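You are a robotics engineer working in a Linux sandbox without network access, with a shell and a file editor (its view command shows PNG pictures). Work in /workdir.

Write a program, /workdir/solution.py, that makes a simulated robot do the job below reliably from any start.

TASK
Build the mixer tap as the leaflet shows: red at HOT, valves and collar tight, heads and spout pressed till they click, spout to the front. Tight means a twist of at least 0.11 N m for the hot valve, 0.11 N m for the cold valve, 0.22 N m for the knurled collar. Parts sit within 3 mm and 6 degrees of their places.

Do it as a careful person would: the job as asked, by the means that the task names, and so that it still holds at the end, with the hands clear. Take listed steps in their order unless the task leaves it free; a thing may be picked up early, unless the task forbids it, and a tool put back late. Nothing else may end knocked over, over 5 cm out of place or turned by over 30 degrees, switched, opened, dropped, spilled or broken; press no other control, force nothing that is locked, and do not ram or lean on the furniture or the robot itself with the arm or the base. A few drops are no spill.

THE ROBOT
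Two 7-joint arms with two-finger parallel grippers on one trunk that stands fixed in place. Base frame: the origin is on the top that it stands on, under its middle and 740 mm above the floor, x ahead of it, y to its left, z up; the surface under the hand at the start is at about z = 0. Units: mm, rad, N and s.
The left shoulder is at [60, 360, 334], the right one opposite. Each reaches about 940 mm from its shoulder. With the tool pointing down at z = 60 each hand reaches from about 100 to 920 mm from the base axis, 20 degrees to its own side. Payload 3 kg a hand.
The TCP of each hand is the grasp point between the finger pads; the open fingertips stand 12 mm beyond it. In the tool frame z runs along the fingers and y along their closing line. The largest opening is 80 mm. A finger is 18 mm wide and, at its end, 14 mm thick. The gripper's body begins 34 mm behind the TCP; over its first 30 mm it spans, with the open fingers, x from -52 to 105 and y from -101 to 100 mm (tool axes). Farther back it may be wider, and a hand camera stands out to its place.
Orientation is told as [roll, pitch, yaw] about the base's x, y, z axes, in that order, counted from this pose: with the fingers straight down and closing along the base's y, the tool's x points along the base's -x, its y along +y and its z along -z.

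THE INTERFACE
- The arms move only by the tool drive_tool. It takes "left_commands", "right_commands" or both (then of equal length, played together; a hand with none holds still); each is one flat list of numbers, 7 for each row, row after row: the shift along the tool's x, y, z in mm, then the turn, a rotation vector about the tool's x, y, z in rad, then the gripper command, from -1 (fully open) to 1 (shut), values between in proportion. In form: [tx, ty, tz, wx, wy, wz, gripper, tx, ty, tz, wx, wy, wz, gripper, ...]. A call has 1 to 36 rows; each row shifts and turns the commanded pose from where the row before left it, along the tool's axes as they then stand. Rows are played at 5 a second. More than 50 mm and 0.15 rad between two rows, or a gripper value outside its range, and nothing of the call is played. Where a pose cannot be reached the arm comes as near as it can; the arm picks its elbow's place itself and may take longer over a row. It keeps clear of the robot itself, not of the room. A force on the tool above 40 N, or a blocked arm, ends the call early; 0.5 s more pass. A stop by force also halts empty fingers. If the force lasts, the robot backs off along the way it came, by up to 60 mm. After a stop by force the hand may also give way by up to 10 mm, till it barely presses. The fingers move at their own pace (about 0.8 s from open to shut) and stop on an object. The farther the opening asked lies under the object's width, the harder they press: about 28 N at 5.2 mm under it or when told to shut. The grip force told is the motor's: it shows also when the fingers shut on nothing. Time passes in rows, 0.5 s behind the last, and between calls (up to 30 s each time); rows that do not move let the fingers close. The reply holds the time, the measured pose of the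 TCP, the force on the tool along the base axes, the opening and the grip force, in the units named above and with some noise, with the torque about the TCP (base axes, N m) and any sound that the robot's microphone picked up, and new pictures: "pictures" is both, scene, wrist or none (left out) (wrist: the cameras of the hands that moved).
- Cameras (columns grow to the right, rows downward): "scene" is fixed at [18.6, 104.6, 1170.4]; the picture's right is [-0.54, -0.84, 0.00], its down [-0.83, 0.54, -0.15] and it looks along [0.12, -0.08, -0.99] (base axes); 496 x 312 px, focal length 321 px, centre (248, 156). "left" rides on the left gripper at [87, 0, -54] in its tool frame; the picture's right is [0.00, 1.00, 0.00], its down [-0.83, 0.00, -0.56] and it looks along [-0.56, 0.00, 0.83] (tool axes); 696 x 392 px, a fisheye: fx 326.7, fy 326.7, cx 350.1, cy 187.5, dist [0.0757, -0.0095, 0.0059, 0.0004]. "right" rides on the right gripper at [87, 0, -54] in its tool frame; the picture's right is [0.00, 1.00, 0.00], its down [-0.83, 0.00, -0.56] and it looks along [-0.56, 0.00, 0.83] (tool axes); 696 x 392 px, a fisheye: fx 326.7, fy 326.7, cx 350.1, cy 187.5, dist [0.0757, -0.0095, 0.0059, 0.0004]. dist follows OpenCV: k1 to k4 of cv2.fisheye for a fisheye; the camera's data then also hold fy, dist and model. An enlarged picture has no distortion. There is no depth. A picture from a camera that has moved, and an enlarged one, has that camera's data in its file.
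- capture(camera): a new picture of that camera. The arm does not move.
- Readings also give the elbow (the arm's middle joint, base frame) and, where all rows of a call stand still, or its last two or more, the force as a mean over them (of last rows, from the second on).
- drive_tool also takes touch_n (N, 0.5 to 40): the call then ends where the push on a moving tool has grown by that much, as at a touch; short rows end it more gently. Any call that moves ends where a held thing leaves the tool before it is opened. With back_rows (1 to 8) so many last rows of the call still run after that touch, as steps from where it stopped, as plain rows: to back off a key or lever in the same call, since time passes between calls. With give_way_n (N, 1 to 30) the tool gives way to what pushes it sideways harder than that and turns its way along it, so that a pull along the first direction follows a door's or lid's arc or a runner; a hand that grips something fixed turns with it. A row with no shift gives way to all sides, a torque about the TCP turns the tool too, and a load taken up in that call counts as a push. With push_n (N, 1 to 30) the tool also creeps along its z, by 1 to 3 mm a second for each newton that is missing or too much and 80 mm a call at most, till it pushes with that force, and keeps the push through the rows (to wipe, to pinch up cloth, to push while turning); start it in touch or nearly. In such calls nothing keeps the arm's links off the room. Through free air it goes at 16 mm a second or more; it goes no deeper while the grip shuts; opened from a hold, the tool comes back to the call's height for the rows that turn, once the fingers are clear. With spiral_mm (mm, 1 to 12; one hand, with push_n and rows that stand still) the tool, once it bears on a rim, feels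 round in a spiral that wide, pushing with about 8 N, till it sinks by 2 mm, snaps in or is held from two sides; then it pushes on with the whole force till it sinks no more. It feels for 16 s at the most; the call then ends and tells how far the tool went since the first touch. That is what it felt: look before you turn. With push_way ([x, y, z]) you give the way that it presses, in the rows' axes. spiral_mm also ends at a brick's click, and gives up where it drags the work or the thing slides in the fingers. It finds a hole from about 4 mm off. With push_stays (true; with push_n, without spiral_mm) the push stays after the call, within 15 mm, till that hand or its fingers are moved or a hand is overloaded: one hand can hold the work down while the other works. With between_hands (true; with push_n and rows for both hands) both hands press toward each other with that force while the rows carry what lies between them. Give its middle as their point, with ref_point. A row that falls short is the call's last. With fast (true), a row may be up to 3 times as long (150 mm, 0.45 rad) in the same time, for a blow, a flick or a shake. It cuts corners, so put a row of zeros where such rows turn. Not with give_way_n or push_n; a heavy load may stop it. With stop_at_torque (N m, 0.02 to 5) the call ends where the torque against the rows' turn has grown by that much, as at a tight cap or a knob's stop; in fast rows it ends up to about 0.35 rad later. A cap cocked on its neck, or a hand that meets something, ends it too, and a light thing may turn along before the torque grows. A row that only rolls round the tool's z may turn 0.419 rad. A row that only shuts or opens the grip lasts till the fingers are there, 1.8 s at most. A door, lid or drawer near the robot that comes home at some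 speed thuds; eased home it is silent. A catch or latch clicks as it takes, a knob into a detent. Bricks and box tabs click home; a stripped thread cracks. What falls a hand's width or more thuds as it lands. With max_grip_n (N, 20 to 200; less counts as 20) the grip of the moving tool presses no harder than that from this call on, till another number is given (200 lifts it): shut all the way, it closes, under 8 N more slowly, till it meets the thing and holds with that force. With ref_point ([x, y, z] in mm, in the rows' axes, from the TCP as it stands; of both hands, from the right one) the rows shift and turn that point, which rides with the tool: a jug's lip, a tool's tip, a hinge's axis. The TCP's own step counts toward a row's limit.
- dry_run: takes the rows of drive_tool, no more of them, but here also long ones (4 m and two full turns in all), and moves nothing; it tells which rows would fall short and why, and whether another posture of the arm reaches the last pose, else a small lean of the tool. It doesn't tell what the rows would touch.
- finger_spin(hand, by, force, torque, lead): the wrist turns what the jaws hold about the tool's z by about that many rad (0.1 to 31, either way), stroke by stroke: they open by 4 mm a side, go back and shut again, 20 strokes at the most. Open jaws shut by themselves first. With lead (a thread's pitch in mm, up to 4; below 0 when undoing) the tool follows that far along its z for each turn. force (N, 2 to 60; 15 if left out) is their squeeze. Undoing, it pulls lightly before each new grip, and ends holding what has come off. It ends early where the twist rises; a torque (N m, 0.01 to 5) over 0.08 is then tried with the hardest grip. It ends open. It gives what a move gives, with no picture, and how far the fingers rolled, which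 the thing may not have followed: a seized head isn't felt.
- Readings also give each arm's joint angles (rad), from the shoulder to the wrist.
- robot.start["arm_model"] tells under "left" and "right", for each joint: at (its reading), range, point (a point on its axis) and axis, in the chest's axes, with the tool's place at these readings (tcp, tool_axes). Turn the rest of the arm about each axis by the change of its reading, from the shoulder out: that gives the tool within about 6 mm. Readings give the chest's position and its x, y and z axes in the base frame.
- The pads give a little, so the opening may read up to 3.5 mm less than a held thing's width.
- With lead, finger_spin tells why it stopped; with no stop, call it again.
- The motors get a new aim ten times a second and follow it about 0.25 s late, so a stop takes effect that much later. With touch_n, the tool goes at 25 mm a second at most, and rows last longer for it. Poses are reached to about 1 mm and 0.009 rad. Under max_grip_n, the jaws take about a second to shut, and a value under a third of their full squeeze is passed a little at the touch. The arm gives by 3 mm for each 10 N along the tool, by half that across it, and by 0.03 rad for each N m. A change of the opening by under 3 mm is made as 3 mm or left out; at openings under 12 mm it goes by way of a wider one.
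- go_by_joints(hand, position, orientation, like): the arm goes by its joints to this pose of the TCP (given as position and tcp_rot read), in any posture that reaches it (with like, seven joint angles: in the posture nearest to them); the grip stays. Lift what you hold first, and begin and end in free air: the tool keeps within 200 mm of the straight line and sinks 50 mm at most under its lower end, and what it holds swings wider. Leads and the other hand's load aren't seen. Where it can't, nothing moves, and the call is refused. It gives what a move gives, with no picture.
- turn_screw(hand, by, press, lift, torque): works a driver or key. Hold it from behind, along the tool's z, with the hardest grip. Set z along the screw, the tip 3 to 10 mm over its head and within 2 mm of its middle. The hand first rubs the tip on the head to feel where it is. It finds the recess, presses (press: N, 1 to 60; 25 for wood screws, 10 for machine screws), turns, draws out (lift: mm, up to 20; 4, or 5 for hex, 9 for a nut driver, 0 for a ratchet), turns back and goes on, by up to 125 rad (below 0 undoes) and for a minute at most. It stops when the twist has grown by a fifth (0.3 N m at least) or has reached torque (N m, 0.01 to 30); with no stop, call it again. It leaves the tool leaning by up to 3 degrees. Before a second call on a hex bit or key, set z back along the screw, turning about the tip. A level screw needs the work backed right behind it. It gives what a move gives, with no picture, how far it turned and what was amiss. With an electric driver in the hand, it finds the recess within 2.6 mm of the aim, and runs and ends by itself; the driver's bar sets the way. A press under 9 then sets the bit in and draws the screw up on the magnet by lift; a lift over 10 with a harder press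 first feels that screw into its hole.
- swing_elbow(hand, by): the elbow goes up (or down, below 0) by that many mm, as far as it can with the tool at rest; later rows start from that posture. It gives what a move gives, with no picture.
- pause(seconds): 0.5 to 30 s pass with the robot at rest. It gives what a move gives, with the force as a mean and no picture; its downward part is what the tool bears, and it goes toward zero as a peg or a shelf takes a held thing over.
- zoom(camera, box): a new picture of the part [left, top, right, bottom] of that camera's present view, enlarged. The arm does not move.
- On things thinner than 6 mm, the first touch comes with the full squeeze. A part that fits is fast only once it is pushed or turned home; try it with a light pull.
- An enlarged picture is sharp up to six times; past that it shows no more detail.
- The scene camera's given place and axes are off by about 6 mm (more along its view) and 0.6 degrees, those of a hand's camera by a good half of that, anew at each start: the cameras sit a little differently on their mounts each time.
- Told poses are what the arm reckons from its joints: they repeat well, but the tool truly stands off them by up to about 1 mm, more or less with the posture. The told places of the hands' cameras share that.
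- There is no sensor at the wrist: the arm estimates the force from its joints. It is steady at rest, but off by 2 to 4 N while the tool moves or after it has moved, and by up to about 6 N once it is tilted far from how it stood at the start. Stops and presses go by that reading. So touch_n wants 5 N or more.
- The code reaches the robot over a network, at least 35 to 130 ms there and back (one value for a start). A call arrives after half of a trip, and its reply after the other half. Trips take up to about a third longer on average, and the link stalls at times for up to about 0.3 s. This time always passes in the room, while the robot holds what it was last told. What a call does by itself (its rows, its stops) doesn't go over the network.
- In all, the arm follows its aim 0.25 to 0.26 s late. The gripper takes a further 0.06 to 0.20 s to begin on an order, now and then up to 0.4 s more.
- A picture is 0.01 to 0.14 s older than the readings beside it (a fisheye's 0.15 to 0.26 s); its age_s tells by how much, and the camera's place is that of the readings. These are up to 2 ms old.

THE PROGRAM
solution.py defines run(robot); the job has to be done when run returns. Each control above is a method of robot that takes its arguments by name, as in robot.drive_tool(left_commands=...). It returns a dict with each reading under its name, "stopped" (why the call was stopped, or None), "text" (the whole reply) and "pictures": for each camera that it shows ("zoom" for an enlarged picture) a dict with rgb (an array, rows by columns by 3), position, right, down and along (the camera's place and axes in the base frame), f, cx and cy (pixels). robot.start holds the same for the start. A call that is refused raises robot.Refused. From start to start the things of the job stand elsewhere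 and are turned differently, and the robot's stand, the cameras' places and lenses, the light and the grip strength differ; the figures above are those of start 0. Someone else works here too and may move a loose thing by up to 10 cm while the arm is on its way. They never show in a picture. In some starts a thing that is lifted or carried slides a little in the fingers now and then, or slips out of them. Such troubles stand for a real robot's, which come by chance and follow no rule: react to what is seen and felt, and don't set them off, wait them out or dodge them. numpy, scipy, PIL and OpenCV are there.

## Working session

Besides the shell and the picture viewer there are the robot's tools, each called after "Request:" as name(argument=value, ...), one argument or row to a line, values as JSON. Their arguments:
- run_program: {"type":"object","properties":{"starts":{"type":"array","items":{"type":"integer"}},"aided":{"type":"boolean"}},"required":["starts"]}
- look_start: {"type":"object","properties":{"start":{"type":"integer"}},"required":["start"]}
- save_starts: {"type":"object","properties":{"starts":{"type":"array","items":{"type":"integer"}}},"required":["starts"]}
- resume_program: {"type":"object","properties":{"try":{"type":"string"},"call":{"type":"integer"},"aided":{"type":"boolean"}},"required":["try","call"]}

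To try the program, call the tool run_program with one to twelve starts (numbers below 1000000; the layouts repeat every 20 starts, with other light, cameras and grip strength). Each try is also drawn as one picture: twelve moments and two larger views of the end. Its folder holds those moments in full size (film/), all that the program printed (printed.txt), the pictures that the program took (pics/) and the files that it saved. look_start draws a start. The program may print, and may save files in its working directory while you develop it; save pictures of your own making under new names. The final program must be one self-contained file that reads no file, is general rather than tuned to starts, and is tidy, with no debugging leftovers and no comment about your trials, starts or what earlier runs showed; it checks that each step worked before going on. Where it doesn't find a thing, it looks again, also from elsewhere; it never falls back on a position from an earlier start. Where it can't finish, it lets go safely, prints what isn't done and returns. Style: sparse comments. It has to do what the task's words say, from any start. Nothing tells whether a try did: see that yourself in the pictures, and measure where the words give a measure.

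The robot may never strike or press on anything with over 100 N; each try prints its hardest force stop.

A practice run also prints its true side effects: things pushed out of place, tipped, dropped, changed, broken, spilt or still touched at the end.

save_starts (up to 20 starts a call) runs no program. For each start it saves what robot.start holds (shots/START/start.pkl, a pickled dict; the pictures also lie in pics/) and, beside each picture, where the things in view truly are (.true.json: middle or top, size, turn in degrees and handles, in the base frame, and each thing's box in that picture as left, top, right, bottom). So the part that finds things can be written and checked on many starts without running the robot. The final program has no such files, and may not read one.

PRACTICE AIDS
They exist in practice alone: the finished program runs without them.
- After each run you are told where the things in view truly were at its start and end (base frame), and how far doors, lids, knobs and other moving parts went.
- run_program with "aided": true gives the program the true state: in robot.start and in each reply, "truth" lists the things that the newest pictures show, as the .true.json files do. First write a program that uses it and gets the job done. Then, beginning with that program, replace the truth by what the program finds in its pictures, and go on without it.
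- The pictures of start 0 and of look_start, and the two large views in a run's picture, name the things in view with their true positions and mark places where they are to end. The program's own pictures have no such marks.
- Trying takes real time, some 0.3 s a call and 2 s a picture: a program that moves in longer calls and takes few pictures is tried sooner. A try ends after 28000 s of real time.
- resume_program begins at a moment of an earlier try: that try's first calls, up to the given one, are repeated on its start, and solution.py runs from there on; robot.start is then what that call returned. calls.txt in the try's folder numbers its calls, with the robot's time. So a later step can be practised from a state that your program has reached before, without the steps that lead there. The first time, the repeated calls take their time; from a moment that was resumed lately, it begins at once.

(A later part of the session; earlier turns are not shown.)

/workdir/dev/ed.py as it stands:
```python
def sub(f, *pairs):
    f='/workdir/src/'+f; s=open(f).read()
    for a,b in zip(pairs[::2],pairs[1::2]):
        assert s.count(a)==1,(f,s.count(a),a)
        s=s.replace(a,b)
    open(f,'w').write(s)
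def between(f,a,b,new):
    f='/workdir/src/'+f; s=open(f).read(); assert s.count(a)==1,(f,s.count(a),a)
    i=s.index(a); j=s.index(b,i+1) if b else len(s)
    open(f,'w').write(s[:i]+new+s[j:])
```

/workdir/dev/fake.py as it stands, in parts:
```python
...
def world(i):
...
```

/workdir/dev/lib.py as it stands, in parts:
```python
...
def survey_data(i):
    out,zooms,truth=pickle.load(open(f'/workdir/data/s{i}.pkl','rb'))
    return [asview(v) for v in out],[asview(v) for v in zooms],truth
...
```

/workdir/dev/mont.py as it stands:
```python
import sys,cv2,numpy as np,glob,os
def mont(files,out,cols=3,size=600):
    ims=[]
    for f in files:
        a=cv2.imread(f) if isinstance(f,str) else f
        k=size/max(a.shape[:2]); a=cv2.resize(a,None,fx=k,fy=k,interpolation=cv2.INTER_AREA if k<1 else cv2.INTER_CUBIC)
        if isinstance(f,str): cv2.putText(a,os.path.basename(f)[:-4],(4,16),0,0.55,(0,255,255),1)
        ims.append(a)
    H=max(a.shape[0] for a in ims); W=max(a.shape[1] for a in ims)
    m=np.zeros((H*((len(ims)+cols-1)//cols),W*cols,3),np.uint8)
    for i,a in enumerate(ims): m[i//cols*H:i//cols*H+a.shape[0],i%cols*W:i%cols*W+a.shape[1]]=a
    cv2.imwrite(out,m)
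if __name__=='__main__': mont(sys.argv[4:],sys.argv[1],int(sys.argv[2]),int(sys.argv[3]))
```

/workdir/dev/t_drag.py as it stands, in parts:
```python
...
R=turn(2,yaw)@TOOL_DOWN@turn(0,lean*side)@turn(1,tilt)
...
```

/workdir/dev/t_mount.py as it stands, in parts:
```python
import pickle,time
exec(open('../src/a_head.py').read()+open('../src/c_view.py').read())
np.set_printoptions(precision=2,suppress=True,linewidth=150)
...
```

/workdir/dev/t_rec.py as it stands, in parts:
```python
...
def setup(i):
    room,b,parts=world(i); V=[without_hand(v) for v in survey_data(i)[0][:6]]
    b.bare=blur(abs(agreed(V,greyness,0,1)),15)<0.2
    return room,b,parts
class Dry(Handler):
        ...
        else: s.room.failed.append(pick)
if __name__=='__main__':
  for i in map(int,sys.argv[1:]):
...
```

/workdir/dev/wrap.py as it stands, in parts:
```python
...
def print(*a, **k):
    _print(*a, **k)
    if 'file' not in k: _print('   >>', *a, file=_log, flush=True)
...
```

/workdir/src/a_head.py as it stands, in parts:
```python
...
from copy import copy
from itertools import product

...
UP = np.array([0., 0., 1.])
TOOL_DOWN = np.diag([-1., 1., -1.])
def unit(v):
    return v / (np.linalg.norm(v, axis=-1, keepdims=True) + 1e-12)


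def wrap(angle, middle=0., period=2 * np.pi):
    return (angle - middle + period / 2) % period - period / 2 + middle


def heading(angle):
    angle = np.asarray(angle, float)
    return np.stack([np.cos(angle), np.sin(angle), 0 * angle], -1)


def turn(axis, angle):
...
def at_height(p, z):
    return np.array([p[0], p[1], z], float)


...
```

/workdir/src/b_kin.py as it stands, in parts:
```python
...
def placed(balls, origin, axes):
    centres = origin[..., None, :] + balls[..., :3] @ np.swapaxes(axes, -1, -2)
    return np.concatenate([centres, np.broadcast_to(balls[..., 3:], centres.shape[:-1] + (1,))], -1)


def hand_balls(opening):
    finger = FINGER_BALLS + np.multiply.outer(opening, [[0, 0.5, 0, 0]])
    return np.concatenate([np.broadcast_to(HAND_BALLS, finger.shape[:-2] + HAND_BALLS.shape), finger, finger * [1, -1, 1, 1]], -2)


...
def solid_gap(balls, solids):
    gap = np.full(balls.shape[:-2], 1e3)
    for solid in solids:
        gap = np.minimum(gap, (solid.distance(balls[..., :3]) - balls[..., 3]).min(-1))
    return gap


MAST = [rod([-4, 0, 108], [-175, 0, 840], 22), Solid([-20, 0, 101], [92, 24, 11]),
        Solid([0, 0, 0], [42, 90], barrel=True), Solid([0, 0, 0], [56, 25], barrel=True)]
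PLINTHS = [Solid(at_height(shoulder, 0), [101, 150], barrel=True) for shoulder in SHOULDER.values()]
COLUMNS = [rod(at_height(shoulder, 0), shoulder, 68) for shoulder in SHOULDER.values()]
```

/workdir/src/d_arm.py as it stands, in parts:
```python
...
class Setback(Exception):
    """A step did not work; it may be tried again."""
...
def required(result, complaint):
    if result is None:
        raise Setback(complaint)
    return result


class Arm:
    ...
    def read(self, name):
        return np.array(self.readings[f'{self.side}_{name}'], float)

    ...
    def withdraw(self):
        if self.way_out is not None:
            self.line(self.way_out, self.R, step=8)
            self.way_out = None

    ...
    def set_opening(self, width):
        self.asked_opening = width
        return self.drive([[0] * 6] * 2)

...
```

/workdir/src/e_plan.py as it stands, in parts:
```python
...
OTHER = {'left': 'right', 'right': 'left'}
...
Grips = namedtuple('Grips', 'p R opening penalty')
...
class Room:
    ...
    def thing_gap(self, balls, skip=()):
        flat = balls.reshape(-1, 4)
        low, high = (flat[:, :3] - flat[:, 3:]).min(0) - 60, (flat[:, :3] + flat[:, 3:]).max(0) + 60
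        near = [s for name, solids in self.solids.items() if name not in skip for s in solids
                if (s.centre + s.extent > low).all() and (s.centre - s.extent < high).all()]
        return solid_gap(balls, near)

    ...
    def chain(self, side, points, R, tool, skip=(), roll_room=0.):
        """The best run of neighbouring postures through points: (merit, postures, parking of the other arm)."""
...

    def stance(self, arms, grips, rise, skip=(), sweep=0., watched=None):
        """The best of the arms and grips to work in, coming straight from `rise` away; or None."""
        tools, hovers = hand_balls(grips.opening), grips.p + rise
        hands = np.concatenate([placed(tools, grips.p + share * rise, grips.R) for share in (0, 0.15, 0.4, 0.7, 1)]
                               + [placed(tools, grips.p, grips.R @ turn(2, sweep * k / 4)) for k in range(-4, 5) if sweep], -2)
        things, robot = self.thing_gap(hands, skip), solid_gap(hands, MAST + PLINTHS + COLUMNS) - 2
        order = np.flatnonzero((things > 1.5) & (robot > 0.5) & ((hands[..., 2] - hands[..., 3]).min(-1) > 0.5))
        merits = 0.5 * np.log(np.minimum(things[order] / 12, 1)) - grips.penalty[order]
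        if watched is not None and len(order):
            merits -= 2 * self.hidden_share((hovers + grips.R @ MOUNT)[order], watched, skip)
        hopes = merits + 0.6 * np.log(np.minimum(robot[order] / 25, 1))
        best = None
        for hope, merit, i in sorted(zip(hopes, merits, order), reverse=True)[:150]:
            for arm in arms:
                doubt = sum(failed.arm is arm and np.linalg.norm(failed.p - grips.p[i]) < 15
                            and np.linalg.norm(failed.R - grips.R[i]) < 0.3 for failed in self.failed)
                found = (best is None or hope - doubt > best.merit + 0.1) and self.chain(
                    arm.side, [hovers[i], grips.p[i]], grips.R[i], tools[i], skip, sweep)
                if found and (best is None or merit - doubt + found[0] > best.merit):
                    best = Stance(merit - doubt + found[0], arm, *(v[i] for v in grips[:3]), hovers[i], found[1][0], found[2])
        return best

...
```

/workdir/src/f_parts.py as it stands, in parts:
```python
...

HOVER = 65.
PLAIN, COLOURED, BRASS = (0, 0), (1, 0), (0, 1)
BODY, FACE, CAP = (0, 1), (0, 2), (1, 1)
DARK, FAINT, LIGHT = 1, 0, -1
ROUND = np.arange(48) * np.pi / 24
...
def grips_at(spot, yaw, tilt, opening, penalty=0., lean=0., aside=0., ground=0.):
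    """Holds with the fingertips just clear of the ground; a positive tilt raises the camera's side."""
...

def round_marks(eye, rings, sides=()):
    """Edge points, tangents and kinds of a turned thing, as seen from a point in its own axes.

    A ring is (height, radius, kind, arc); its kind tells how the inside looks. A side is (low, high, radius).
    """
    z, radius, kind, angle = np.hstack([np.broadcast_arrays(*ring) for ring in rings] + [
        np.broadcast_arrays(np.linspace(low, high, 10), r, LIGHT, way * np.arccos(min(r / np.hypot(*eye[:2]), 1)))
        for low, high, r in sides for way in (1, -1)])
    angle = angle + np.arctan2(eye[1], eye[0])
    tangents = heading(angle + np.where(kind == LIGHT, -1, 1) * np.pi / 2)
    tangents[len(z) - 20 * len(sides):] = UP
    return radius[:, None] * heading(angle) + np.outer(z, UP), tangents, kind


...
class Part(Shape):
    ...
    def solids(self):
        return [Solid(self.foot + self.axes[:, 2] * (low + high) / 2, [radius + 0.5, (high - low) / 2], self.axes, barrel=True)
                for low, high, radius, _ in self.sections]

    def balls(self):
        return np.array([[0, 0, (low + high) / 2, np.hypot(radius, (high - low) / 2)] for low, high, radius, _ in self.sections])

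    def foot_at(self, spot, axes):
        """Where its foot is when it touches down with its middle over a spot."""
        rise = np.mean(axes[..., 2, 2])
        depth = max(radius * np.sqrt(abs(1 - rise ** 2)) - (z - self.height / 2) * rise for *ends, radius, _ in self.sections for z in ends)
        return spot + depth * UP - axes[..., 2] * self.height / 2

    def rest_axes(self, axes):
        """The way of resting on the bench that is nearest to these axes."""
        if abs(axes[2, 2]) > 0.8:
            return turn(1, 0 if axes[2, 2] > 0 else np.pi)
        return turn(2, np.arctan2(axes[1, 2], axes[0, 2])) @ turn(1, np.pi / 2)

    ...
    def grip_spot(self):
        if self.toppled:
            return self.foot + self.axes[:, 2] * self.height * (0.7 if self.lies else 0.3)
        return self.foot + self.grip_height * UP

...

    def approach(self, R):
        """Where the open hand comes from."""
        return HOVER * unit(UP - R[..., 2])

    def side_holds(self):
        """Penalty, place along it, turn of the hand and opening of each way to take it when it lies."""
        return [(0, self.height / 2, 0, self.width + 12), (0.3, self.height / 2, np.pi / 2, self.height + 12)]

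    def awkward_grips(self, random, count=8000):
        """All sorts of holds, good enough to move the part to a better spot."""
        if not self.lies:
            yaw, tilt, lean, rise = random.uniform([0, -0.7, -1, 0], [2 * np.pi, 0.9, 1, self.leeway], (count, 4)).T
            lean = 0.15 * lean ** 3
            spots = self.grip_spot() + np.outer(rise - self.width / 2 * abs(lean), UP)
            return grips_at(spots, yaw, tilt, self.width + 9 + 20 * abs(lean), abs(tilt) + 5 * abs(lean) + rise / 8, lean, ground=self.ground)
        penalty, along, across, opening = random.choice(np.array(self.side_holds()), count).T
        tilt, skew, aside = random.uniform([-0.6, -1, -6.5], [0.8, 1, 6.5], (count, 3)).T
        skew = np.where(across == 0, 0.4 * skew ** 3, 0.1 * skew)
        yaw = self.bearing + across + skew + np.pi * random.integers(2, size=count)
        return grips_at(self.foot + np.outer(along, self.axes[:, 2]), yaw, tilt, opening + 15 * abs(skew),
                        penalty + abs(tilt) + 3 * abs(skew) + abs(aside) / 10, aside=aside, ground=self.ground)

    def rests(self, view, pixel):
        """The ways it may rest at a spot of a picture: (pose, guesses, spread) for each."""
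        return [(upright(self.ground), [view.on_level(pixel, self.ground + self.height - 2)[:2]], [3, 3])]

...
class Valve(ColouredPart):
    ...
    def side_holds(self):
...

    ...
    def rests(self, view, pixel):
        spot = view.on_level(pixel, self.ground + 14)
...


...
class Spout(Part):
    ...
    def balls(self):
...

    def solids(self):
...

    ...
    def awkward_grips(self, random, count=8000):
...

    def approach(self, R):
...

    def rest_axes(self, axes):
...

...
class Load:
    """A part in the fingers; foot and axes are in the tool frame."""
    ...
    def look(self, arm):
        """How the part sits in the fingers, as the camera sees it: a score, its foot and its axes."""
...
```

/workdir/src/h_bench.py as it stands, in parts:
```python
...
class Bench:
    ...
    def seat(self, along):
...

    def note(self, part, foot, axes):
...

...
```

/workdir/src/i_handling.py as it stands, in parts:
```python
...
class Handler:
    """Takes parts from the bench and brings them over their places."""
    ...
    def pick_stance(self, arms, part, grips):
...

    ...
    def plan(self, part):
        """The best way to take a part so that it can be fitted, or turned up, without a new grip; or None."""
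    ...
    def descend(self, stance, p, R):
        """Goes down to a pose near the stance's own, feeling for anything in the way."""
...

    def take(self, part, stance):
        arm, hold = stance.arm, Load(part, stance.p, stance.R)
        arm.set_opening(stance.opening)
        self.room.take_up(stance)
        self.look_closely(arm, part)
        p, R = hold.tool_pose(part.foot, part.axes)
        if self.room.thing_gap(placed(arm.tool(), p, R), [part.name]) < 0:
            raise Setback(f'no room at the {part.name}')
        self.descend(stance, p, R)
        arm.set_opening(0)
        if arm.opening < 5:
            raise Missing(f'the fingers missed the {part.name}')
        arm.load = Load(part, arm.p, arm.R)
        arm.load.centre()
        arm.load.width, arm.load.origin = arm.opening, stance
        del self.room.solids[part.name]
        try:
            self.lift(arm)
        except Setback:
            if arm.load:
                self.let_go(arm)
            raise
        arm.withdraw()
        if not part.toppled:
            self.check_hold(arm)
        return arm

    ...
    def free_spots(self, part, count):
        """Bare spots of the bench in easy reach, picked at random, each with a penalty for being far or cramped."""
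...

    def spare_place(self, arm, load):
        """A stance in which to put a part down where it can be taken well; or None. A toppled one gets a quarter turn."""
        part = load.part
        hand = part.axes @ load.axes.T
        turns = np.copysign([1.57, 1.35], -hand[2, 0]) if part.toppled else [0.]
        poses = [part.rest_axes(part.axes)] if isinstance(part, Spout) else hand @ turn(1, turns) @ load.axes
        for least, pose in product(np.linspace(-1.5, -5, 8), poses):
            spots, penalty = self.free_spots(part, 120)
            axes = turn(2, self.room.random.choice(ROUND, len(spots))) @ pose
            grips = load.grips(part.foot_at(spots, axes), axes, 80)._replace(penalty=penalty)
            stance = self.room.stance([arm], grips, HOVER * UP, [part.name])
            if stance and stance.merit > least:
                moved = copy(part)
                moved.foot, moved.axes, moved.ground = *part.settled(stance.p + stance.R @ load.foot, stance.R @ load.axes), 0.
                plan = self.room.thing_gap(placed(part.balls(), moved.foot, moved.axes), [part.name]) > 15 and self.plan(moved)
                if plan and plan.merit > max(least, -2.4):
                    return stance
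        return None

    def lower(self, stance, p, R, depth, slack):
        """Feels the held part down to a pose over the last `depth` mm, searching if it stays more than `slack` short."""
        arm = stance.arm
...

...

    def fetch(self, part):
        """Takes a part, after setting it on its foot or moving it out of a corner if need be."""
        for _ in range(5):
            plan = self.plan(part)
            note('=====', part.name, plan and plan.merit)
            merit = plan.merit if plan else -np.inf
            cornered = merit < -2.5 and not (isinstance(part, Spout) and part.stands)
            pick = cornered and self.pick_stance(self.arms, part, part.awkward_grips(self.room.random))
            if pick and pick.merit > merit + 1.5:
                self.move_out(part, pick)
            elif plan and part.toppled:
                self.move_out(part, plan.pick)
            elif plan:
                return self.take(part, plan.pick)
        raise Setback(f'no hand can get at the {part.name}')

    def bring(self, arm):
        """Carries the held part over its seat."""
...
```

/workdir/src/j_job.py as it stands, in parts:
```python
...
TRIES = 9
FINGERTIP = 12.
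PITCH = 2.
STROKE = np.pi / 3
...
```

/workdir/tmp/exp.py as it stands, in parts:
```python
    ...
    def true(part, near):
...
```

```bash
cd /workdir/dev; cat t_why.py; echo; cat t_drag.py; echo; cat t_plan.py; echo; cat lib.py | head -40; python - <<'E'
import json
for i in (0,8):
    for x in json.load(open(f'/workdir/shots/{i}/pics/000_scene.true.json'))['things']:
        print(i,x['name'],x['centre'],x['yaw'],x['tilt'],x.get('size'))
E
```

```text
from fake import *
i=int(sys.argv[1]); word=sys.argv[2]; zs=eval(sys.argv[3])
room,b,parts=world(i); H=Handler(room,b)
for part in parts:
    if word in part.name: break
    if len(sys.argv)<5: b.note(part,b.seat(part.seat)+part.home*UP,turn(2,np.pi))
print(part.foot,{k:v[0].centre.round() for k,v in room.solids.items() if flat_distance(v[0].centre,part.foot)<160})
for z in zs:
    yaw,tilt,lean=room.random.uniform([0,-.7,-1],[2*np.pi,.9,1],(20000,3)).T; lean=.15*lean**3
    G=grips_at(at_height(part.foot,z),yaw,tilt,part.width+7,0,lean)
    hands=np.concatenate([placed(hand_balls(G.opening),G.p+s*part.approach(G.R),G.R) for s in (0,.15,.4,.7,1)],-2)
    things,robot=room.thing_gap(hands,[part.name]),solid_gap(hands,MAST+PLINTHS+COLUMNS)-2
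    g=np.minimum(things,robot); seen=[]
    for k in np.argsort(-g)[:3000]:
        if all(abs(wrap(yaw[k]-y))>.5 for y in seen) and len(seen)<3:
            seen.append(yaw[k]); why=min(((float(solid_gap(hands[k],v)),n) for n,v in room.solids.items() if n!=part.name))
            print(z,'yaw %.2f tilt %.2f lean %.2f things %.1f robot %.1f'%(yaw[k],tilt[k],lean[k],things[k],robot[k]),why[1],[(lambda c:c and round(c[0],1))(room.chain(s,[G.p[k]+part.approach(G.R[k]),G.p[k]],G.R[k],hand_balls(50)[-2:],[part.name])) for s in OTHER])

from fake import *
i=int(sys.argv[1]); word=sys.argv[2]; z=float(sys.argv[3])
room,b,parts=world(i); H=Handler(room,b)
for part in parts:
    if word in part.name: break
    if len(sys.argv)<5: b.note(part,b.seat(part.seat)+part.home*UP,turn(2,np.pi))
N=30000
yaw,tilt,lean,op=room.random.uniform([0,-.6,0,40],[2*np.pi,.7,.7,90],(N,4)).T; side=room.random.choice([-1,1],N); op=np.minimum(op,80)
R=turn(2,yaw)@TOOL_DOWN@turn(0,lean*side)@turn(1,tilt)
tip=np.stack([0*op,side*(op/2+7),0*op+12],1); p=at_height(part.middle,z)-np.einsum('nij,nj->ni',R,tip)
G=Grips(p,R,op,0*op); rise=HOVER*UP
hands=np.concatenate([placed(hand_balls(G.opening),G.p+s*rise,G.R) for s in (0,.15,.4,.7,1)],-2)
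things,robot=room.thing_gap(hands,[part.name]),solid_gap(hands,MAST+PLINTHS+COLUMNS)-2
g=np.minimum(things,robot); seen=[]; print((R[:,2,1]*side).max())
for k in np.argsort(-g+5*lean+5*abs(tilt))[:3000]:
    if all(abs(wrap(yaw[k]-y))>.4 for y in seen) and len(seen)<4:
        seen.append(yaw[k]); why=min(((float(solid_gap(hands[k],v)),n) for n,v in room.solids.items() if n!=part.name))
        print(i,'yaw %.2f tilt %.2f lean %.2f op %d side %d things %.1f robot %.1f'%(yaw[k],tilt[k],lean[k],op[k],side[k],things[k],robot[k]),why[1],[(lambda c:c and round(float(c[0]),1))(room.chain(s,[G.p[k]+rise,G.p[k]],G.R[k],hand_balls(50)[-2:],[part.name])) for s in OTHER])

from fake import *
import time
for i in map(int,sys.argv[1:]):
    room,b,parts=world(i); H=Handler(room,b); t=time.time(); out=[]
    order=list(range(9))
    if not parts[0].stands: order[:2]=[1,0]
    saved=dict(room.solids); bad=[]
    def relay(part):
        pick=H.pick_stance(H.arms,part,part.awkward_grips(room.random))
        return '%s%.1f t%.2f l%.2f z%d gap%.0f'%(pick.arm.side[0],pick.merit,pick.R[2,0],pick.R[2,1],pick.p[2],float(room.thing_gap(placed(hand_balls(pick.opening),pick.p,pick.R),[part.name]))) if pick else 'NONE'
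    for k in order:
        part=parts[k]; plan=H.plan(part)
        if not plan or plan.merit<-2:
            s=f"{part.name} {part.middle[:2].round()} {plan and round(plan.merit,1)} relay {relay(part)}"
            if k>2:
                now=room.solids; room.solids=saved; s+=' early '+relay(part); room.solids=now
            out.append(s)
        b.note(part,b.seat(part.seat)+part.home*UP,turn(2,np.pi))
    print(i,round(time.time()-t),'s',*out,sep='\n    ' if out else ' ',flush=True)

import pickle,glob,json,os,sys
from mont import mont
for f in sorted(glob.glob('/workdir/src/[a-z]_*.py')): exec(compile(open(f).read(),f,'exec'))
np.set_printoptions(precision=2,suppress=True,linewidth=170)
def asview(d):
    v=View.__new__(View); v.__dict__.update(d); v.rgb=v.rgb.astype(np.float32); return v
def ortho(v,P0,ex,ey,hx,hy,res,grid=5,gamma=1):
    xs=np.arange(-hx,hx,res); ys=np.arange(hy,-hy,-res)
    P=np.array(P0)+xs[None,:,None]*np.array(ex)+ys[:,None,None]*np.array(ey)
    uv=v.project(P).astype(np.float32)
    im=(255*(cv2.remap(v.rgb,uv[...,0],uv[...,1],cv2.INTER_LINEAR)[...,::-1]/255)**gamma).astype(np.uint8)
    if grid:
        o=im.copy()
        for g in range(-int(hx//grid)*grid,int(hx),grid):
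            u=int((g+hx)/res); cv2.line(o,(u,0),(u,im.shape[0]),(255,0,0),1); cv2.putText(im,str(g),(u+2,12),0,0.35,(0,0,255),1)
        for g in range(-int(hy//grid)*grid,int(hy),grid):
            w=int((hy-g)/res); cv2.line(o,(0,w),(im.shape[1],w),(255,0,0),1); cv2.putText(im,str(g),(2,w-2),0,0.35,(0,0,255),1)
        im=cv2.addWeighted(im,0.75,o,0.25,0)
    return im
def survey_data(i):
    out,zooms,truth=pickle.load(open(f'/workdir/data/s{i}.pkl','rb'))
    return [asview(v) for v in out],[asview(v) for v in zooms],truth
def overlay(v,p,foot,axes,half=40,size=320):
    c=foot+axes[:,2]*p.height/2; k=size/2/half/v.scale(c)
    M=np.column_stack([k*np.eye(2),size/2-k*v.project(c)])
    im=cv2.warpAffine(v.rgb[...,::-1].astype(np.uint8),M,(size,size))
    rs=[(z,r) for z,r,_ in p.rings] or [(z,s[2]) for s in p.sections for z in s[:2]]
    for z,r in rs:
        uv=v.project(foot+(r*heading(ROUND)+z*UP)@axes.T)*k+M[:,2]
        for u in uv: cv2.circle(im,tuple(np.int32(u*16)),8,(0,255,0),-1,cv2.LINE_AA,4)
    return im
def run_views(name):
    vs=pickle.load(open(f'/workdir/runs/{name}/views.pkl','rb'))
    return [LazyView(d) for d in vs]
class LazyView(View):
    def __init__(s,d): s.jpg=d.pop('rgb'); s.__dict__.update(d)
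    rgb=property(lambda s: cv2.imdecode(s.jpg,1)[...,::-1].astype(np.float32))
def tag(v):
    im=np.ascontiguousarray(np.nan_to_num(v.rgb[...,::-1]).astype(np.uint8)); cv2.putText(im,f'{v.call} {v.who[v.who[0]=="view_of"]}',(8,34),0,1.1,(0,255,255),2); return im
def marked(v,part,foot,axes,k=1,col=(0,255,0),im=None):
0 valve shroud [186.0, 77.0, 22.0] -69.0 0 [41.0, 39.0, 43.0]
0 spout bush [124.0, 192.0, 13.0] 69.0 0 [31.0, 31.0, 25.0]
0 hot valve [384.0, 489.0, 11.0] -19.0 90 [25.0, 22.0, 58.0]
0 hot tap head [366.0, -278.0, 16.0] 123.0 0 [42.0, 42.0, 32.0]
0 cold valve [315.0, 363.0, 33.0] -90.0 0 [25.0, 22.0, 58.0]
0 cold tap head [250.0, -230.0, 16.0] 176.0 0 [42.0, 42.0, 32.0]
0 knurled collar [193.0, 6.0, 10.0] -77.0 0 [44.0, 41.0, 20.0]
0 swan neck spout [317.0, -150.0, 115.0] -90.0 2 [28.0, 146.0, 225.0]
0 leaflet [578.0, 74.0, 133.0] -93.0 0 [420.0, 193.0, 265.0]
0 thread tape reel [740.0, -410.0, 8.0] -90.0 0 [54.0, 54.0, 16.0]
8 valve shroud [206.0, 161.0, 22.0] 167.0 0 [41.0, 39.0, 43.0]
8 valve shroud [60.0, -102.0, 22.0] 144.0 0 [41.0, 39.0, 43.0]
8 spout bush [415.0, -68.0, 13.0] -124.0 0 [31.0, 31.0, 25.0]
8 hot valve [315.0, 118.0, 33.0] -90.0 0 [25.0, 22.0, 58.0]
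8 hot tap head [358.0, -571.0, 16.0] -51.0 0 [42.0, 42.0, 32.0]
8 cold valve [306.0, -29.0, 11.0] 95.0 98 [25.0, 22.0, 58.0]
8 cold tap head [267.0, -551.0, 16.0] -105.0 0 [42.0, 42.0, 32.0]
8 knurled collar [185.0, -334.0, 10.0] -56.0 0 [44.0, 41.0, 20.0]
8 swan neck spout [317.0, -450.0, 115.0] -90.0 2 [28.0, 146.0, 225.0]
8 leaflet [609.0, -101.0, 133.0] -78.0 0 [420.0, 193.0, 265.0]
```

Request:
look_start(
  start=8,
)

```text
time_s: 0.0
left_position: [483.6, -41.7, 418.4]
left_tcp_rot: [0.0, 0.0, 0.002]
left_contact_force: [0.0, 0.0, 0.0]
left_torque: [0.0, 0.0, 0.0]
left_grip_width: 79.9
left_finger_force: 0.1
left_joint angles: [0.621, 0.068, 0.143, 1.763, -0.01, 1.312, 0.766]
left_elbow: [136.9, 291.0, 643.9]
right_position: [365.4, -566.5, 430.5]
right_tcp_rot: [-0.002, 0.002, 0.005]
right_contact_force: [0.0, 0.0, 0.0]
right_torque: [0.0, 0.0, 0.0]
right_grip_width: 79.9
right_finger_force: 0.0
right_joint angles: [-0.511, -0.607, -0.066, 2.396, -0.042, 1.353, -0.562]
right_elbow: [-41.1, -309.8, 641.1]
chest position: [0.2, -0.0, 333.8]
chest axes: [[1.0, 0.0004, 0.0], [-0.0004, 1.0, 0.0], [0.0, 0.0, 1.0]]
pictures: runs/034_start8/pics/000_scene.png, runs/034_start8/pics/000_right.png, runs/034_start8/pics/000_left.png
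```

```bash
cd /workdir/dev; python - <<'E'
from lib import *
ims=[]
for i,name in ((8,'cold valve'),(8,'knurled collar'),(0,'knurled collar')):
    V,Z,T=survey_data(i)
    for v in [v for v in Z if v.thing['name']==name][:3]:
        ims.append(cv2.resize(v.rgb[...,::-1].astype(np.uint8),(380,380)))
    while len(ims)%3: ims.append(0*ims[0])
cv2.imwrite('../tmp/a.png',np.vstack([np.hstack(ims[k:k+3]) for k in range(0,len(ims),3)]))
E
```

```text
(no output)
```

View /workdir/tmp/a.png

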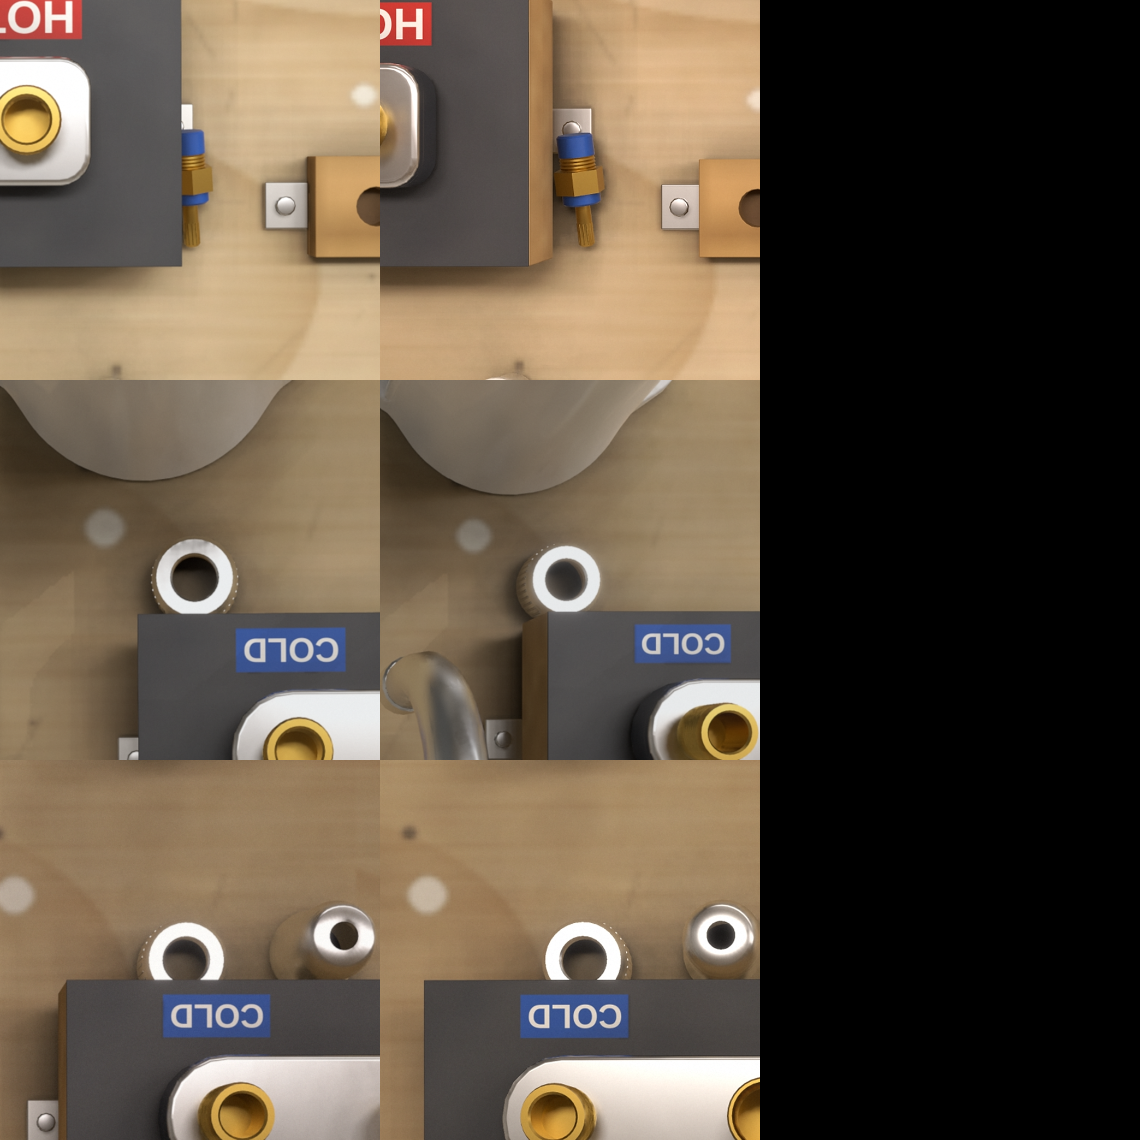

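```bash
cd /workdir/dev; python t_drag.py 8 collar 18; python t_drag.py 0 collar 18; python t_why.py 8 collar "[19,25]"; python - <<'E'
from fake import *
room,b,parts=world(8); H=Handler(room,b)
p=parts[0]; b.note(p,b.seat(p.seat)+p.home*UP,np.eye(3)); part=parts[1]
print(part.foot,part.axes[:,2])
G=part.awkward_grips(room.random,30000)
hands=np.concatenate([placed(hand_balls(G.opening),G.p+s*part.approach(G.R),G.R) for s in (0,.15,.4,.7,1)],-2)
g=room.thing_gap(hands,[part.name])
for k in np.argsort(-g)[:6]:
    why=min(((float(solid_gap(hands[k],[s])),n,j) for n,v in room.solids.items() for j,s in enumerate(v) if n!=part.name))
    print(G.p[k],G.R[k][:,2],G.opening[k].round(),why)
E
```

```text
-2.4441888134527724e-06
8 yaw 2.91 tilt -0.20 lean 0.11 op 49 side 1 things -7.8 robot -5.3 deck [None, None]
8 yaw 0.85 tilt 0.17 lean 0.07 op 69 side 1 things -10.2 robot -9.6 deck [-2.5, -1.1]
8 yaw 3.38 tilt -0.29 lean 0.27 op 58 side -1 things -11.4 robot -11.2 deck [-0.9, None]
8 yaw 2.45 tilt -0.51 lean 0.68 op 57 side 1 things -11.7 robot -13.1 cold tap head [None, None]
-2.4441888134527724e-06
0 yaw 3.18 tilt 0.53 lean 0.01 op 68 side -1 things 9.3 robot 10.9 deck [-0.2, -0.6]
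0 yaw 0.81 tilt -0.21 lean 0.67 op 80 side 1 things 10.8 robot 13.2 deck [-0.6, -0.2]
0 yaw 0.32 tilt -0.56 lean 0.14 op 79 side 1 things 9.8 robot 14.6 deck [-0.7, None]
0 yaw 3.92 tilt 0.21 lean 0.67 op 80 side -1 things 10.6 robot 15.6 deck [-0.6, -0.2]
[ 185. -334.    0.] {'cold valve': array([ 275., -290.,   89.]), 'shroud 2': array([ 275., -290.,   84.]), 'cold tap head': array([ 275., -290.,  137.]), 'knurled collar': array([ 185., -334.,   10.])}
19 yaw 2.75 tilt -0.25 lean -0.05 things -14.5 robot -14.6 deck [None, None]
19 yaw 3.26 tilt -0.22 lean 0.00 things -19.9 robot -19.8 deck [None, None]
19 yaw 4.08 tilt -0.16 lean -0.05 things -19.4 robot -21.2 deck [None, None]
25 yaw 2.69 tilt -0.19 lean -0.10 things -13.3 robot -13.9 deck [None, None]
25 yaw 3.21 tilt -0.27 lean -0.08 things -17.8 robot -16.2 deck [None, None]
25 yaw 4.11 tilt -0.27 lean -0.05 things -20.7 robot -18.7 deck [None, None]
[277.16 -32.07  11.3 ] [0.99 0.11 0.  ]
[305.83 -16.87  17.  ] [ 0.01 -0.6  -0.8 ] 68.0 (1.1007692418962378, 'deck', 2)
[305.68 -17.48  16.98] [ 0.02 -0.56 -0.83] 68.0 (0.7829304403198671, 'deck', 2)
[305.77 -18.16  17.  ] [ 0.01 -0.59 -0.81] 68.0 (0.6485665659522288, 'deck', 2)
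[305.69 -17.99  16.99] [ 0.02 -0.58 -0.82] 68.0 (0.6414722889455282, 'deck', 2)
[305.44 -17.28  16.99] [ 0.03 -0.57 -0.82] 68.0 (0.6303523929825303, 'deck', 2)
[305.48 -17.99  16.95] [ 0.03 -0.53 -0.85] 68.0 (0.5137407754942727, 'deck', 2)
```

```bash
cd /workdir/dev; cat > t_drag2.py <<'E'
from fake import *
i=int(sys.argv[1]); word=sys.argv[2]; z=float(sys.argv[3]); rad=float(sys.argv[4])
room,b,parts=world(i); H=Handler(room,b)
for part in parts:
    if word in part.name: break
    if len(sys.argv)<6: b.note(part,b.seat(part.seat)+part.home*UP,turn(2,np.pi))
def ev(X):
    yaw,tilt,lean,op,a=X.T
    R=turn(2,yaw)@TOOL_DOWN@turn(0,lean)@turn(1,tilt); op=np.clip(op,-80,80)
    tip=np.stack([0*op,op/2+7*np.sign(op),0*op+12],1); p=at_height(part.middle,z)+rad*heading(a)+np.outer(9*abs(R[:,2,0])+7*abs(R[:,2,1]),UP)-np.einsum('nij,nj->ni',R,tip)
    hands=np.concatenate([placed(hand_balls(abs(op)),p+s*30*unit(UP-R[...,2]),R) for s in (0,1)],-2)
    return np.minimum(room.thing_gap(hands,[part.name]),(hands[...,2]-hands[...,3]).min(-1)+3),solid_gap(hands,MAST+PLINTHS+COLUMNS)-2,p,R,hands
X=room.random.uniform([0,-1.2,-.7,-100,0],[2*np.pi,1.2,.7,100,2*np.pi],(30000,5))
g=np.minimum(*ev(X)[:2]); seen=[]
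for k in np.argsort(-g)[:500]:
    if all(abs(wrap(X[k,0]-y))>.6 for y in seen) and len(seen)<6:
        seen.append(X[k,0]); x=X[k]
        for s in (1,1,.5,.5,.3,.2,.1):
            Y=x+s*room.random.normal(0,[.2,.15,.15,15,.6],(500,5)); Y[0]=x; t,r,p,R,h=ev(Y); j=np.minimum(t,r).argmax(); x=Y[j]
        why=min(((float(solid_gap(h[j],v)),n) for n,v in room.solids.items() if n!=part.name))
        print(x,p[j],'things %.1f robot %.1f'%(t[j],r[j]),why[1],[(lambda c:c and round(float(c[0]),1))(room.chain(s,[p[j]+30*unit(UP-R[j][:,2]),p[j]],R[j],hand_balls(min(80,abs(x[3]))),[part.name])) for s in OTHER])
E
python t_drag2.py 8 collar 20 14; python t_drag2.py 8 collar 16 0;  python t_drag2.py 8 collar 16 0 early
```

```text
[ 0.72  0.23  0.01 92.87  5.29] [ 225.64 -379.13   34.38] things 3.0 robot 2.9 deck [None, -2.5]
[ 2.84 -0.17  0.41 90.03  6.97] [ 209.06 -288.9    53.58] things 1.6 robot 1.4 deck [None, None]
[   3.39   -0.18   -0.36 -117.9    -0.09] [ 210.99 -373.12   51.76] things -3.8 robot -3.8 spout [None, None]
[ 0.28  0.64 -0.3  88.24  4.34] [ 200.14 -390.89   22.41] things -4.2 robot 10.6 deck [None, None]
[  4.06  -0.16  -0.47 -81.85   0.72] [ 225.79 -345.27   56.31] things -2.6 robot -2.7 deck [None, None]
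[ 5.31  1.24 -0.36  1.47  4.8 ] [ 185.57 -362.17   31.35] things -4.3 robot -3.1 deck [None, None]
[ 0.73  0.15 -0.09 82.63  2.72] [ 218.3  -368.39   25.76] things -2.0 robot -2.1 deck [None, None]
[ 2.86 -0.32  0.4  89.01  6.04] [ 199.31 -297.77   50.29] things -2.1 robot -2.2 cold tap head [None, None]
[  3.52   0.04   0.28 -82.92   2.99] [ 202.35 -379.28   16.88] things -5.4 robot -5.3 spout [None, None]
[   6.16   -0.04    0.35 -111.92    2.73] [ 190.25 -286.01   13.99] things -11.7 robot -11.7 deck [None, None]
[ 4.12 -0.32  0.19 27.71  2.06] [ 171.9  -320.67   35.22] things -13.6 robot -13.5 deck [None, None]
[ 5.33  1.23 -0.41  3.96  1.32] [ 183.52 -348.91   26.7 ] things -12.9 robot -12.9 deck [None, None]
[ 0.73  0.15 -0.09 82.63  2.72] [ 218.3  -368.39   25.76] things -2.0 robot -2.1 deck [None, None]
[ 2.72 -0.34  0.42 93.25  4.54] [ 204.07 -300.68   51.23] things -0.5 robot -0.5 deck [None, None]
[  3.38  -0.37  -0.38 -80.77   6.49] [ 198.61 -371.42   49.26] things -5.2 robot -5.2 deck [None, None]
[ 0.18  0.55 -0.3  79.24  4.66] [ 199.91 -379.6    18.59] things -7.7 robot -7.7 deck [None, None]
[   4.     -0.19   -0.44 -108.63    2.  ] [ 214.99 -356.67   51.2 ] things -10.6 robot -10.5 seats [None, None]
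[  5.62   0.66  -0.38 -91.1   -0.1 ] [ 215.51 -307.01   50.1 ] things -11.8 robot -11.7 deck [None, None]
```

```bash
cd /workdir/dev; cat ed.py; python - <<'E'
from ed import *
sub('f_parts.py','''def round_marks(eye''','''def between(dice, low, high):
    """Turns rows of numbers from 0 to 1 into one array of values for each range."""
    return (low + dice[:, :len(low)] * np.subtract(high, low)).T


def round_marks(eye''')
between('f_parts.py','''    def awkward_grips(self, random, count=8000):
        """All sorts''','''    def rests(self, view, pixel):
        """The ways''','''    def awkward_grips(self, dice):
        """All sorts of holds, good enough to move the part to a better spot."""
        if not self.lies:
            yaw, tilt, lean, rise = between(dice, [0, -0.7, -0.15, 0], [2 * np.pi, 0.9, 0.15, self.leeway])
            spots = self.grip_spot() + np.outer(rise - self.width / 2 * abs(lean), UP)
            return grips_at(spots, yaw, tilt, self.width + 9 + 20 * abs(lean), abs(tilt) + 5 * abs(lean) + rise / 8, lean, ground=self.ground)
        holds = np.array(self.side_holds())
        choice, tilt, skew, aside, rise = between(dice, [0, -0.6, -1, -6.5, 0], [len(holds) - 0.01, 0.8, 1, 6.5, 4])
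        penalty, along, across, opening = holds[choice.astype(int)].T
        skew = np.where(across == 0, 0.4, 0.1) * skew
        yaw = self.bearing + across + skew + np.pi * (choice % 1 > 0.5)
        return grips_at(self.foot + np.outer(along, self.axes[:, 2]), yaw, tilt, opening + 15 * abs(skew),
                        penalty + abs(tilt) + 3 * abs(skew) + abs(aside) / 10 + rise / 8, aside=aside, ground=self.ground + rise)

    def touches(self, dice):
        """Poses with one fingertip of the open hand on top of the part."""
        yaw, tilt, lean, bearing, offset = between(dice, [0, -0.6, -0.5, -4, 0], [2 * np.pi, 0.7, 0.5, 4, self.width / 3 * (not self.lies)])
        R = turn(2, yaw) @ TOOL_DOWN @ turn(0, lean) @ turn(1, tilt)
        tips = np.outer(np.sign(lean), [0, 47, 0]) + [0, 0, FINGERTIP] - np.clip(R[:, 2] / 0.3, -1, 1) * [9, 7, 0]
        low, high, radius, _ = max(self.sections, key=lambda section: section[2] * (section[1] - section[0] > 10))
        top = self.foot + self.axes[:, 2] * (low + high) / 2 + radius * UP if self.lies else self.middle + self.height / 2 * UP
        p = top + offset[:, None] * heading(bearing) - np.einsum('nij,nj->ni', R, tips)
        return Grips(p, R, np.full(len(p), 80.), abs(tilt) + abs(lean) + offset / 12)

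''')
between('f_parts.py','''    def awkward_grips(self, random, count=8000):
        line''','''    def approach(self, R):
        return R[''','''    def awkward_grips(self, dice):
        line = self.foot + self.line() @ self.axes.T
        along = unit(np.gradient(line, axis=0))
        choice, tilt = between(dice, [8, -0.4], [36, 0.7])
        i = choice.astype(int)
        yaw = np.arctan2(along[i, 1], along[i, 0]) + np.pi * (choice % 1 > 0.5)
        return grips_at(line[i], yaw, tilt, 40, abs(i - 19) / 15 + abs(tilt) + 3 * abs(along[i, 2]))

''')
sub('f_parts.py','HOVER = 65.\n','HOVER = 65.\nFINGERTIP = 12.\n')
sub('j_job.py','FINGERTIP = 12.\n','')
sub('e_plan.py','''        things, robot = self.thing_gap(hands, skip), solid_gap(hands, MAST + PLINTHS + COLUMNS) - 2
        order = np.flatnonzero((things > 1.5) & (robot > 0.5) & ((hands[..., 2] - hands[..., 3]).min(-1) > 0.5))
''','''        things, robot = self.hand_room(hands, skip)
        order = np.flatnonzero((things > 1.5) & (robot > 0.5))
''','''    def stance(self''','''    def hand_room(self, hands, skip):
        """Free room of hands: toward the things, and toward the robot's fixed parts."""
        lowest = (hands[..., 2] - hands[..., 3]).min(-1)
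        return np.minimum(self.thing_gap(hands, skip), np.where(lowest > 0.5, np.inf, lowest)), solid_gap(hands, MAST + PLINTHS + COLUMNS) - 2

    def roomiest(self, family, skip):
        """A spread of grips from family(dice), each bettered step by step toward more room for the hand."""
        dice = self.random.random((30, 120, 5))
        dice[..., 0] = np.linspace(0, 1, 120)
        for spread in (0.2, 0.15, 0.1, 0.06, 0.03, 0):
            grips = family(dice.reshape(-1, 5))
            room = np.array(self.hand_room(placed(hand_balls(grips.opening), grips.p, grips.R), skip))
            merits = (0.55 * np.log(np.clip(room, 2, [[12], [25]])) + np.minimum(room - 2, 0)).sum(0) - grips.penalty
            best = dice[merits.reshape(30, 120).argmax(0), np.arange(120)]
            dice = np.clip(best + spread * self.random.normal(0, [0.15, 1, 1, 1, 1], dice.shape), 0, 1)
            dice[0] = best
        return family(best)

    def stance(self''')
sub('i_handling.py','''part.awkward_grips(self.room.random))''','''self.room.roomiest(part.awkward_grips, [part.name]))''',
'''        for _ in range(5):
            plan''','''        for _ in range(7):
            plan''',
'''                return self.take(part, plan.pick)
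''','''                return self.take(part, plan.pick)
            else:
                self.drag(part, *required(self.drag_plan(part), f'no hand can get at the {part.name}'))
''',
'''        raise Setback(f'no hand can get at the {part.name}')

    def bring''','''        raise Setback(f'the {part.name} cannot be taken upright')

    def bring''',
'''        turns = np.copysign([1.57, 1.35], -hand[2, 0]) if part.toppled else [0.]
        poses = [part.rest_axes(part.axes)] if isinstance(part, Spout) else hand @ turn(1, turns) @ load.axes
        for least, pose in product(np.linspace(-1.5, -5, 8), poses):
            spots, penalty = self.free_spots(part, 120)
            axes = turn(2, self.room.random.choice(ROUND, len(spots))) @ pose
            grips = load.grips(part.foot_at(spots, axes), axes, 80)._replace(penalty=penalty)
''','''        for least, angle in product(np.linspace(-1.5, -5, 8), (1.57, 1.35, 0) if part.toppled else (0,)):
            pose = hand @ turn(1, np.copysign(angle, -hand[2, 0])) @ load.axes if angle else part.rest_axes(part.axes)
            spots, penalty = self.free_spots(part, 120)
            axes = turn(2, self.room.random.choice(ROUND, len(spots))) @ pose
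            grips = load.grips(part.foot_at(spots, axes), axes, 80)._replace(penalty=penalty + 1.5 * (part.toppled and not angle))
''',
'''    def fetch(self''','''    def openness(self, part, shift):
        """How far a part would stand from the tall things around it after a shift."""
        above = np.array([[[*(part.middle + shift + 60 * UP), 0.]]])
        return np.log(np.clip(self.room.hand_room(above, [part.name]), 0, 90) + 15).sum()

    def drag_plan(self, part):
        """A stance with a fingertip on the part and a shift toward open bench; or None."""
        ways = heading(part.bearing + np.array([0, 0.3, -0.3, np.pi, 2.85, 3.45]) if part.lies else ROUND[::2])
        shifts = sorted(np.vstack([length * ways for length in (0, 12, 25, 45, 70)]), key=lambda shift: -self.openness(part, shift))
        touches = self.room.roomiest(part.touches, [part.name])
        hands, body = placed(hand_balls(80), touches.p, touches.R), placed(part.balls(), part.foot, part.axes)
        for shift in takewhile(any, shifts):
            steps = np.outer(np.linspace(0, 1, 6), [*shift, 0])[:, None]
            body_gaps = self.room.thing_gap(body + steps, [part.name])
            clear = np.min(self.room.hand_room(hands[:, None] + steps, [part.name]), (0, 2)) > 1.5
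            if clear.any() and body_gaps.min() > min(body_gaps[0], 0) - 1:
                stance = self.pick_stance(self.arms, part, Grips(*(values[clear] for values in touches)))
                if stance:
                    return stance, shift
        return None

    def drag(self, part, stance, shift):
        """Draws a part that the fingers cannot get round along the bench, under one fingertip."""
        note('drag', part.name, stance.merit, shift)
        arm, (p, R) = stance.arm, self.come_over(part, stance)
        self.lower(stance, p - 6 * UP, R, 12, np.inf)
        start = arm.p
        arm.line(start + shift - UP, R, step=4, touch_n=20)
        self.bench.note(part, part.foot + at_height(arm.p - start, 0), part.axes)
        arm.way_out = arm.p + 20 * UP
        arm.withdraw()

    def fetch(self''',
'''    def take(self, part, stance):
        arm, hold = stance.arm, Load(part, stance.p, stance.R)
''','''    def come_over(self, part, stance):
        """Takes up a stance over the part and gives its pose, corrected by a close look."""
        arm, hold = stance.arm, Load(part, stance.p, stance.R)
''',
'''        self.descend(stance, p, R)
        arm.set_opening(0)
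''','''        return p, R

    def take(self, part, stance):
        arm = stance.arm
        self.descend(stance, *self.come_over(part, stance))
        arm.set_opening(0)
''')
sub('a_head.py','import product','import product, takewhile')
E
sed -i 's/part.awkward_grips(room.random)/room.roomiest(part.awkward_grips,[part.name])/' t_plan.py
python - <<'E'
s=open('/workdir/dev/t_rec.py').read()
s=s.replace("if __name__","""    def drag(s,part,st,shift):
        s.log.append('drag %s%.1f(%d,%d)'%(st.arm.side[0],st.merit,*shift[:2])); s.bench.note(part,part.foot+shift,part.axes)
def natural(i):
    room,b,parts=setup(i); H=Dry(room,b)
    if not parts[0].stands: parts[:2]=parts[1::-1]
    for part in parts:
        H.log=[]; t=time.time(); spot=part.middle
        try: H.fetch(part)
        except Setback as e: H.log.append('FAIL')
        if H.log!=['take']: print(i,part.name,spot[:2].round(),*H.log,'%ds'%(time.time()-t),flush=True)
        b.note(part,b.seat(part.seat)+part.home*UP,turn(2,np.pi))
if sys.argv[1:2]==['n']:
    for i in sys.argv[2:]: natural(int(i))
elif __name__""")
open('/workdir/dev/t_rec.py','w').write(s)
E
timeout 500 python t_rec.py n 0 8 6 16 19
```

```text
def sub(f, *pairs):
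    f='/workdir/src/'+f; s=open(f).read()
    for a,b in zip(pairs[::2],pairs[1::2]):
        assert s.count(a)==1,(f,s.count(a),a)
        s=s.replace(a,b)
    open(f,'w').write(s)
def between(f,a,b,new):
    f='/workdir/src/'+f; s=open(f).read(); assert s.count(a)==1,(f,s.count(a),a)
    i=s.index(a); j=s.index(b,i+1) if b else len(s)
    open(f,'w').write(s[:i]+new+s[j:])
0 knurled collar [193.   6.] l-2.8>-0.7(322,-368) take 12s
8 cold valve [306. -29.] l-2.8>-0.6(470,336) take 3s
8 knurled collar [ 185. -334.] FAIL 17s
19 hot valve [233. 332.] r-1.1>-0.6(425,255) take 4s
```

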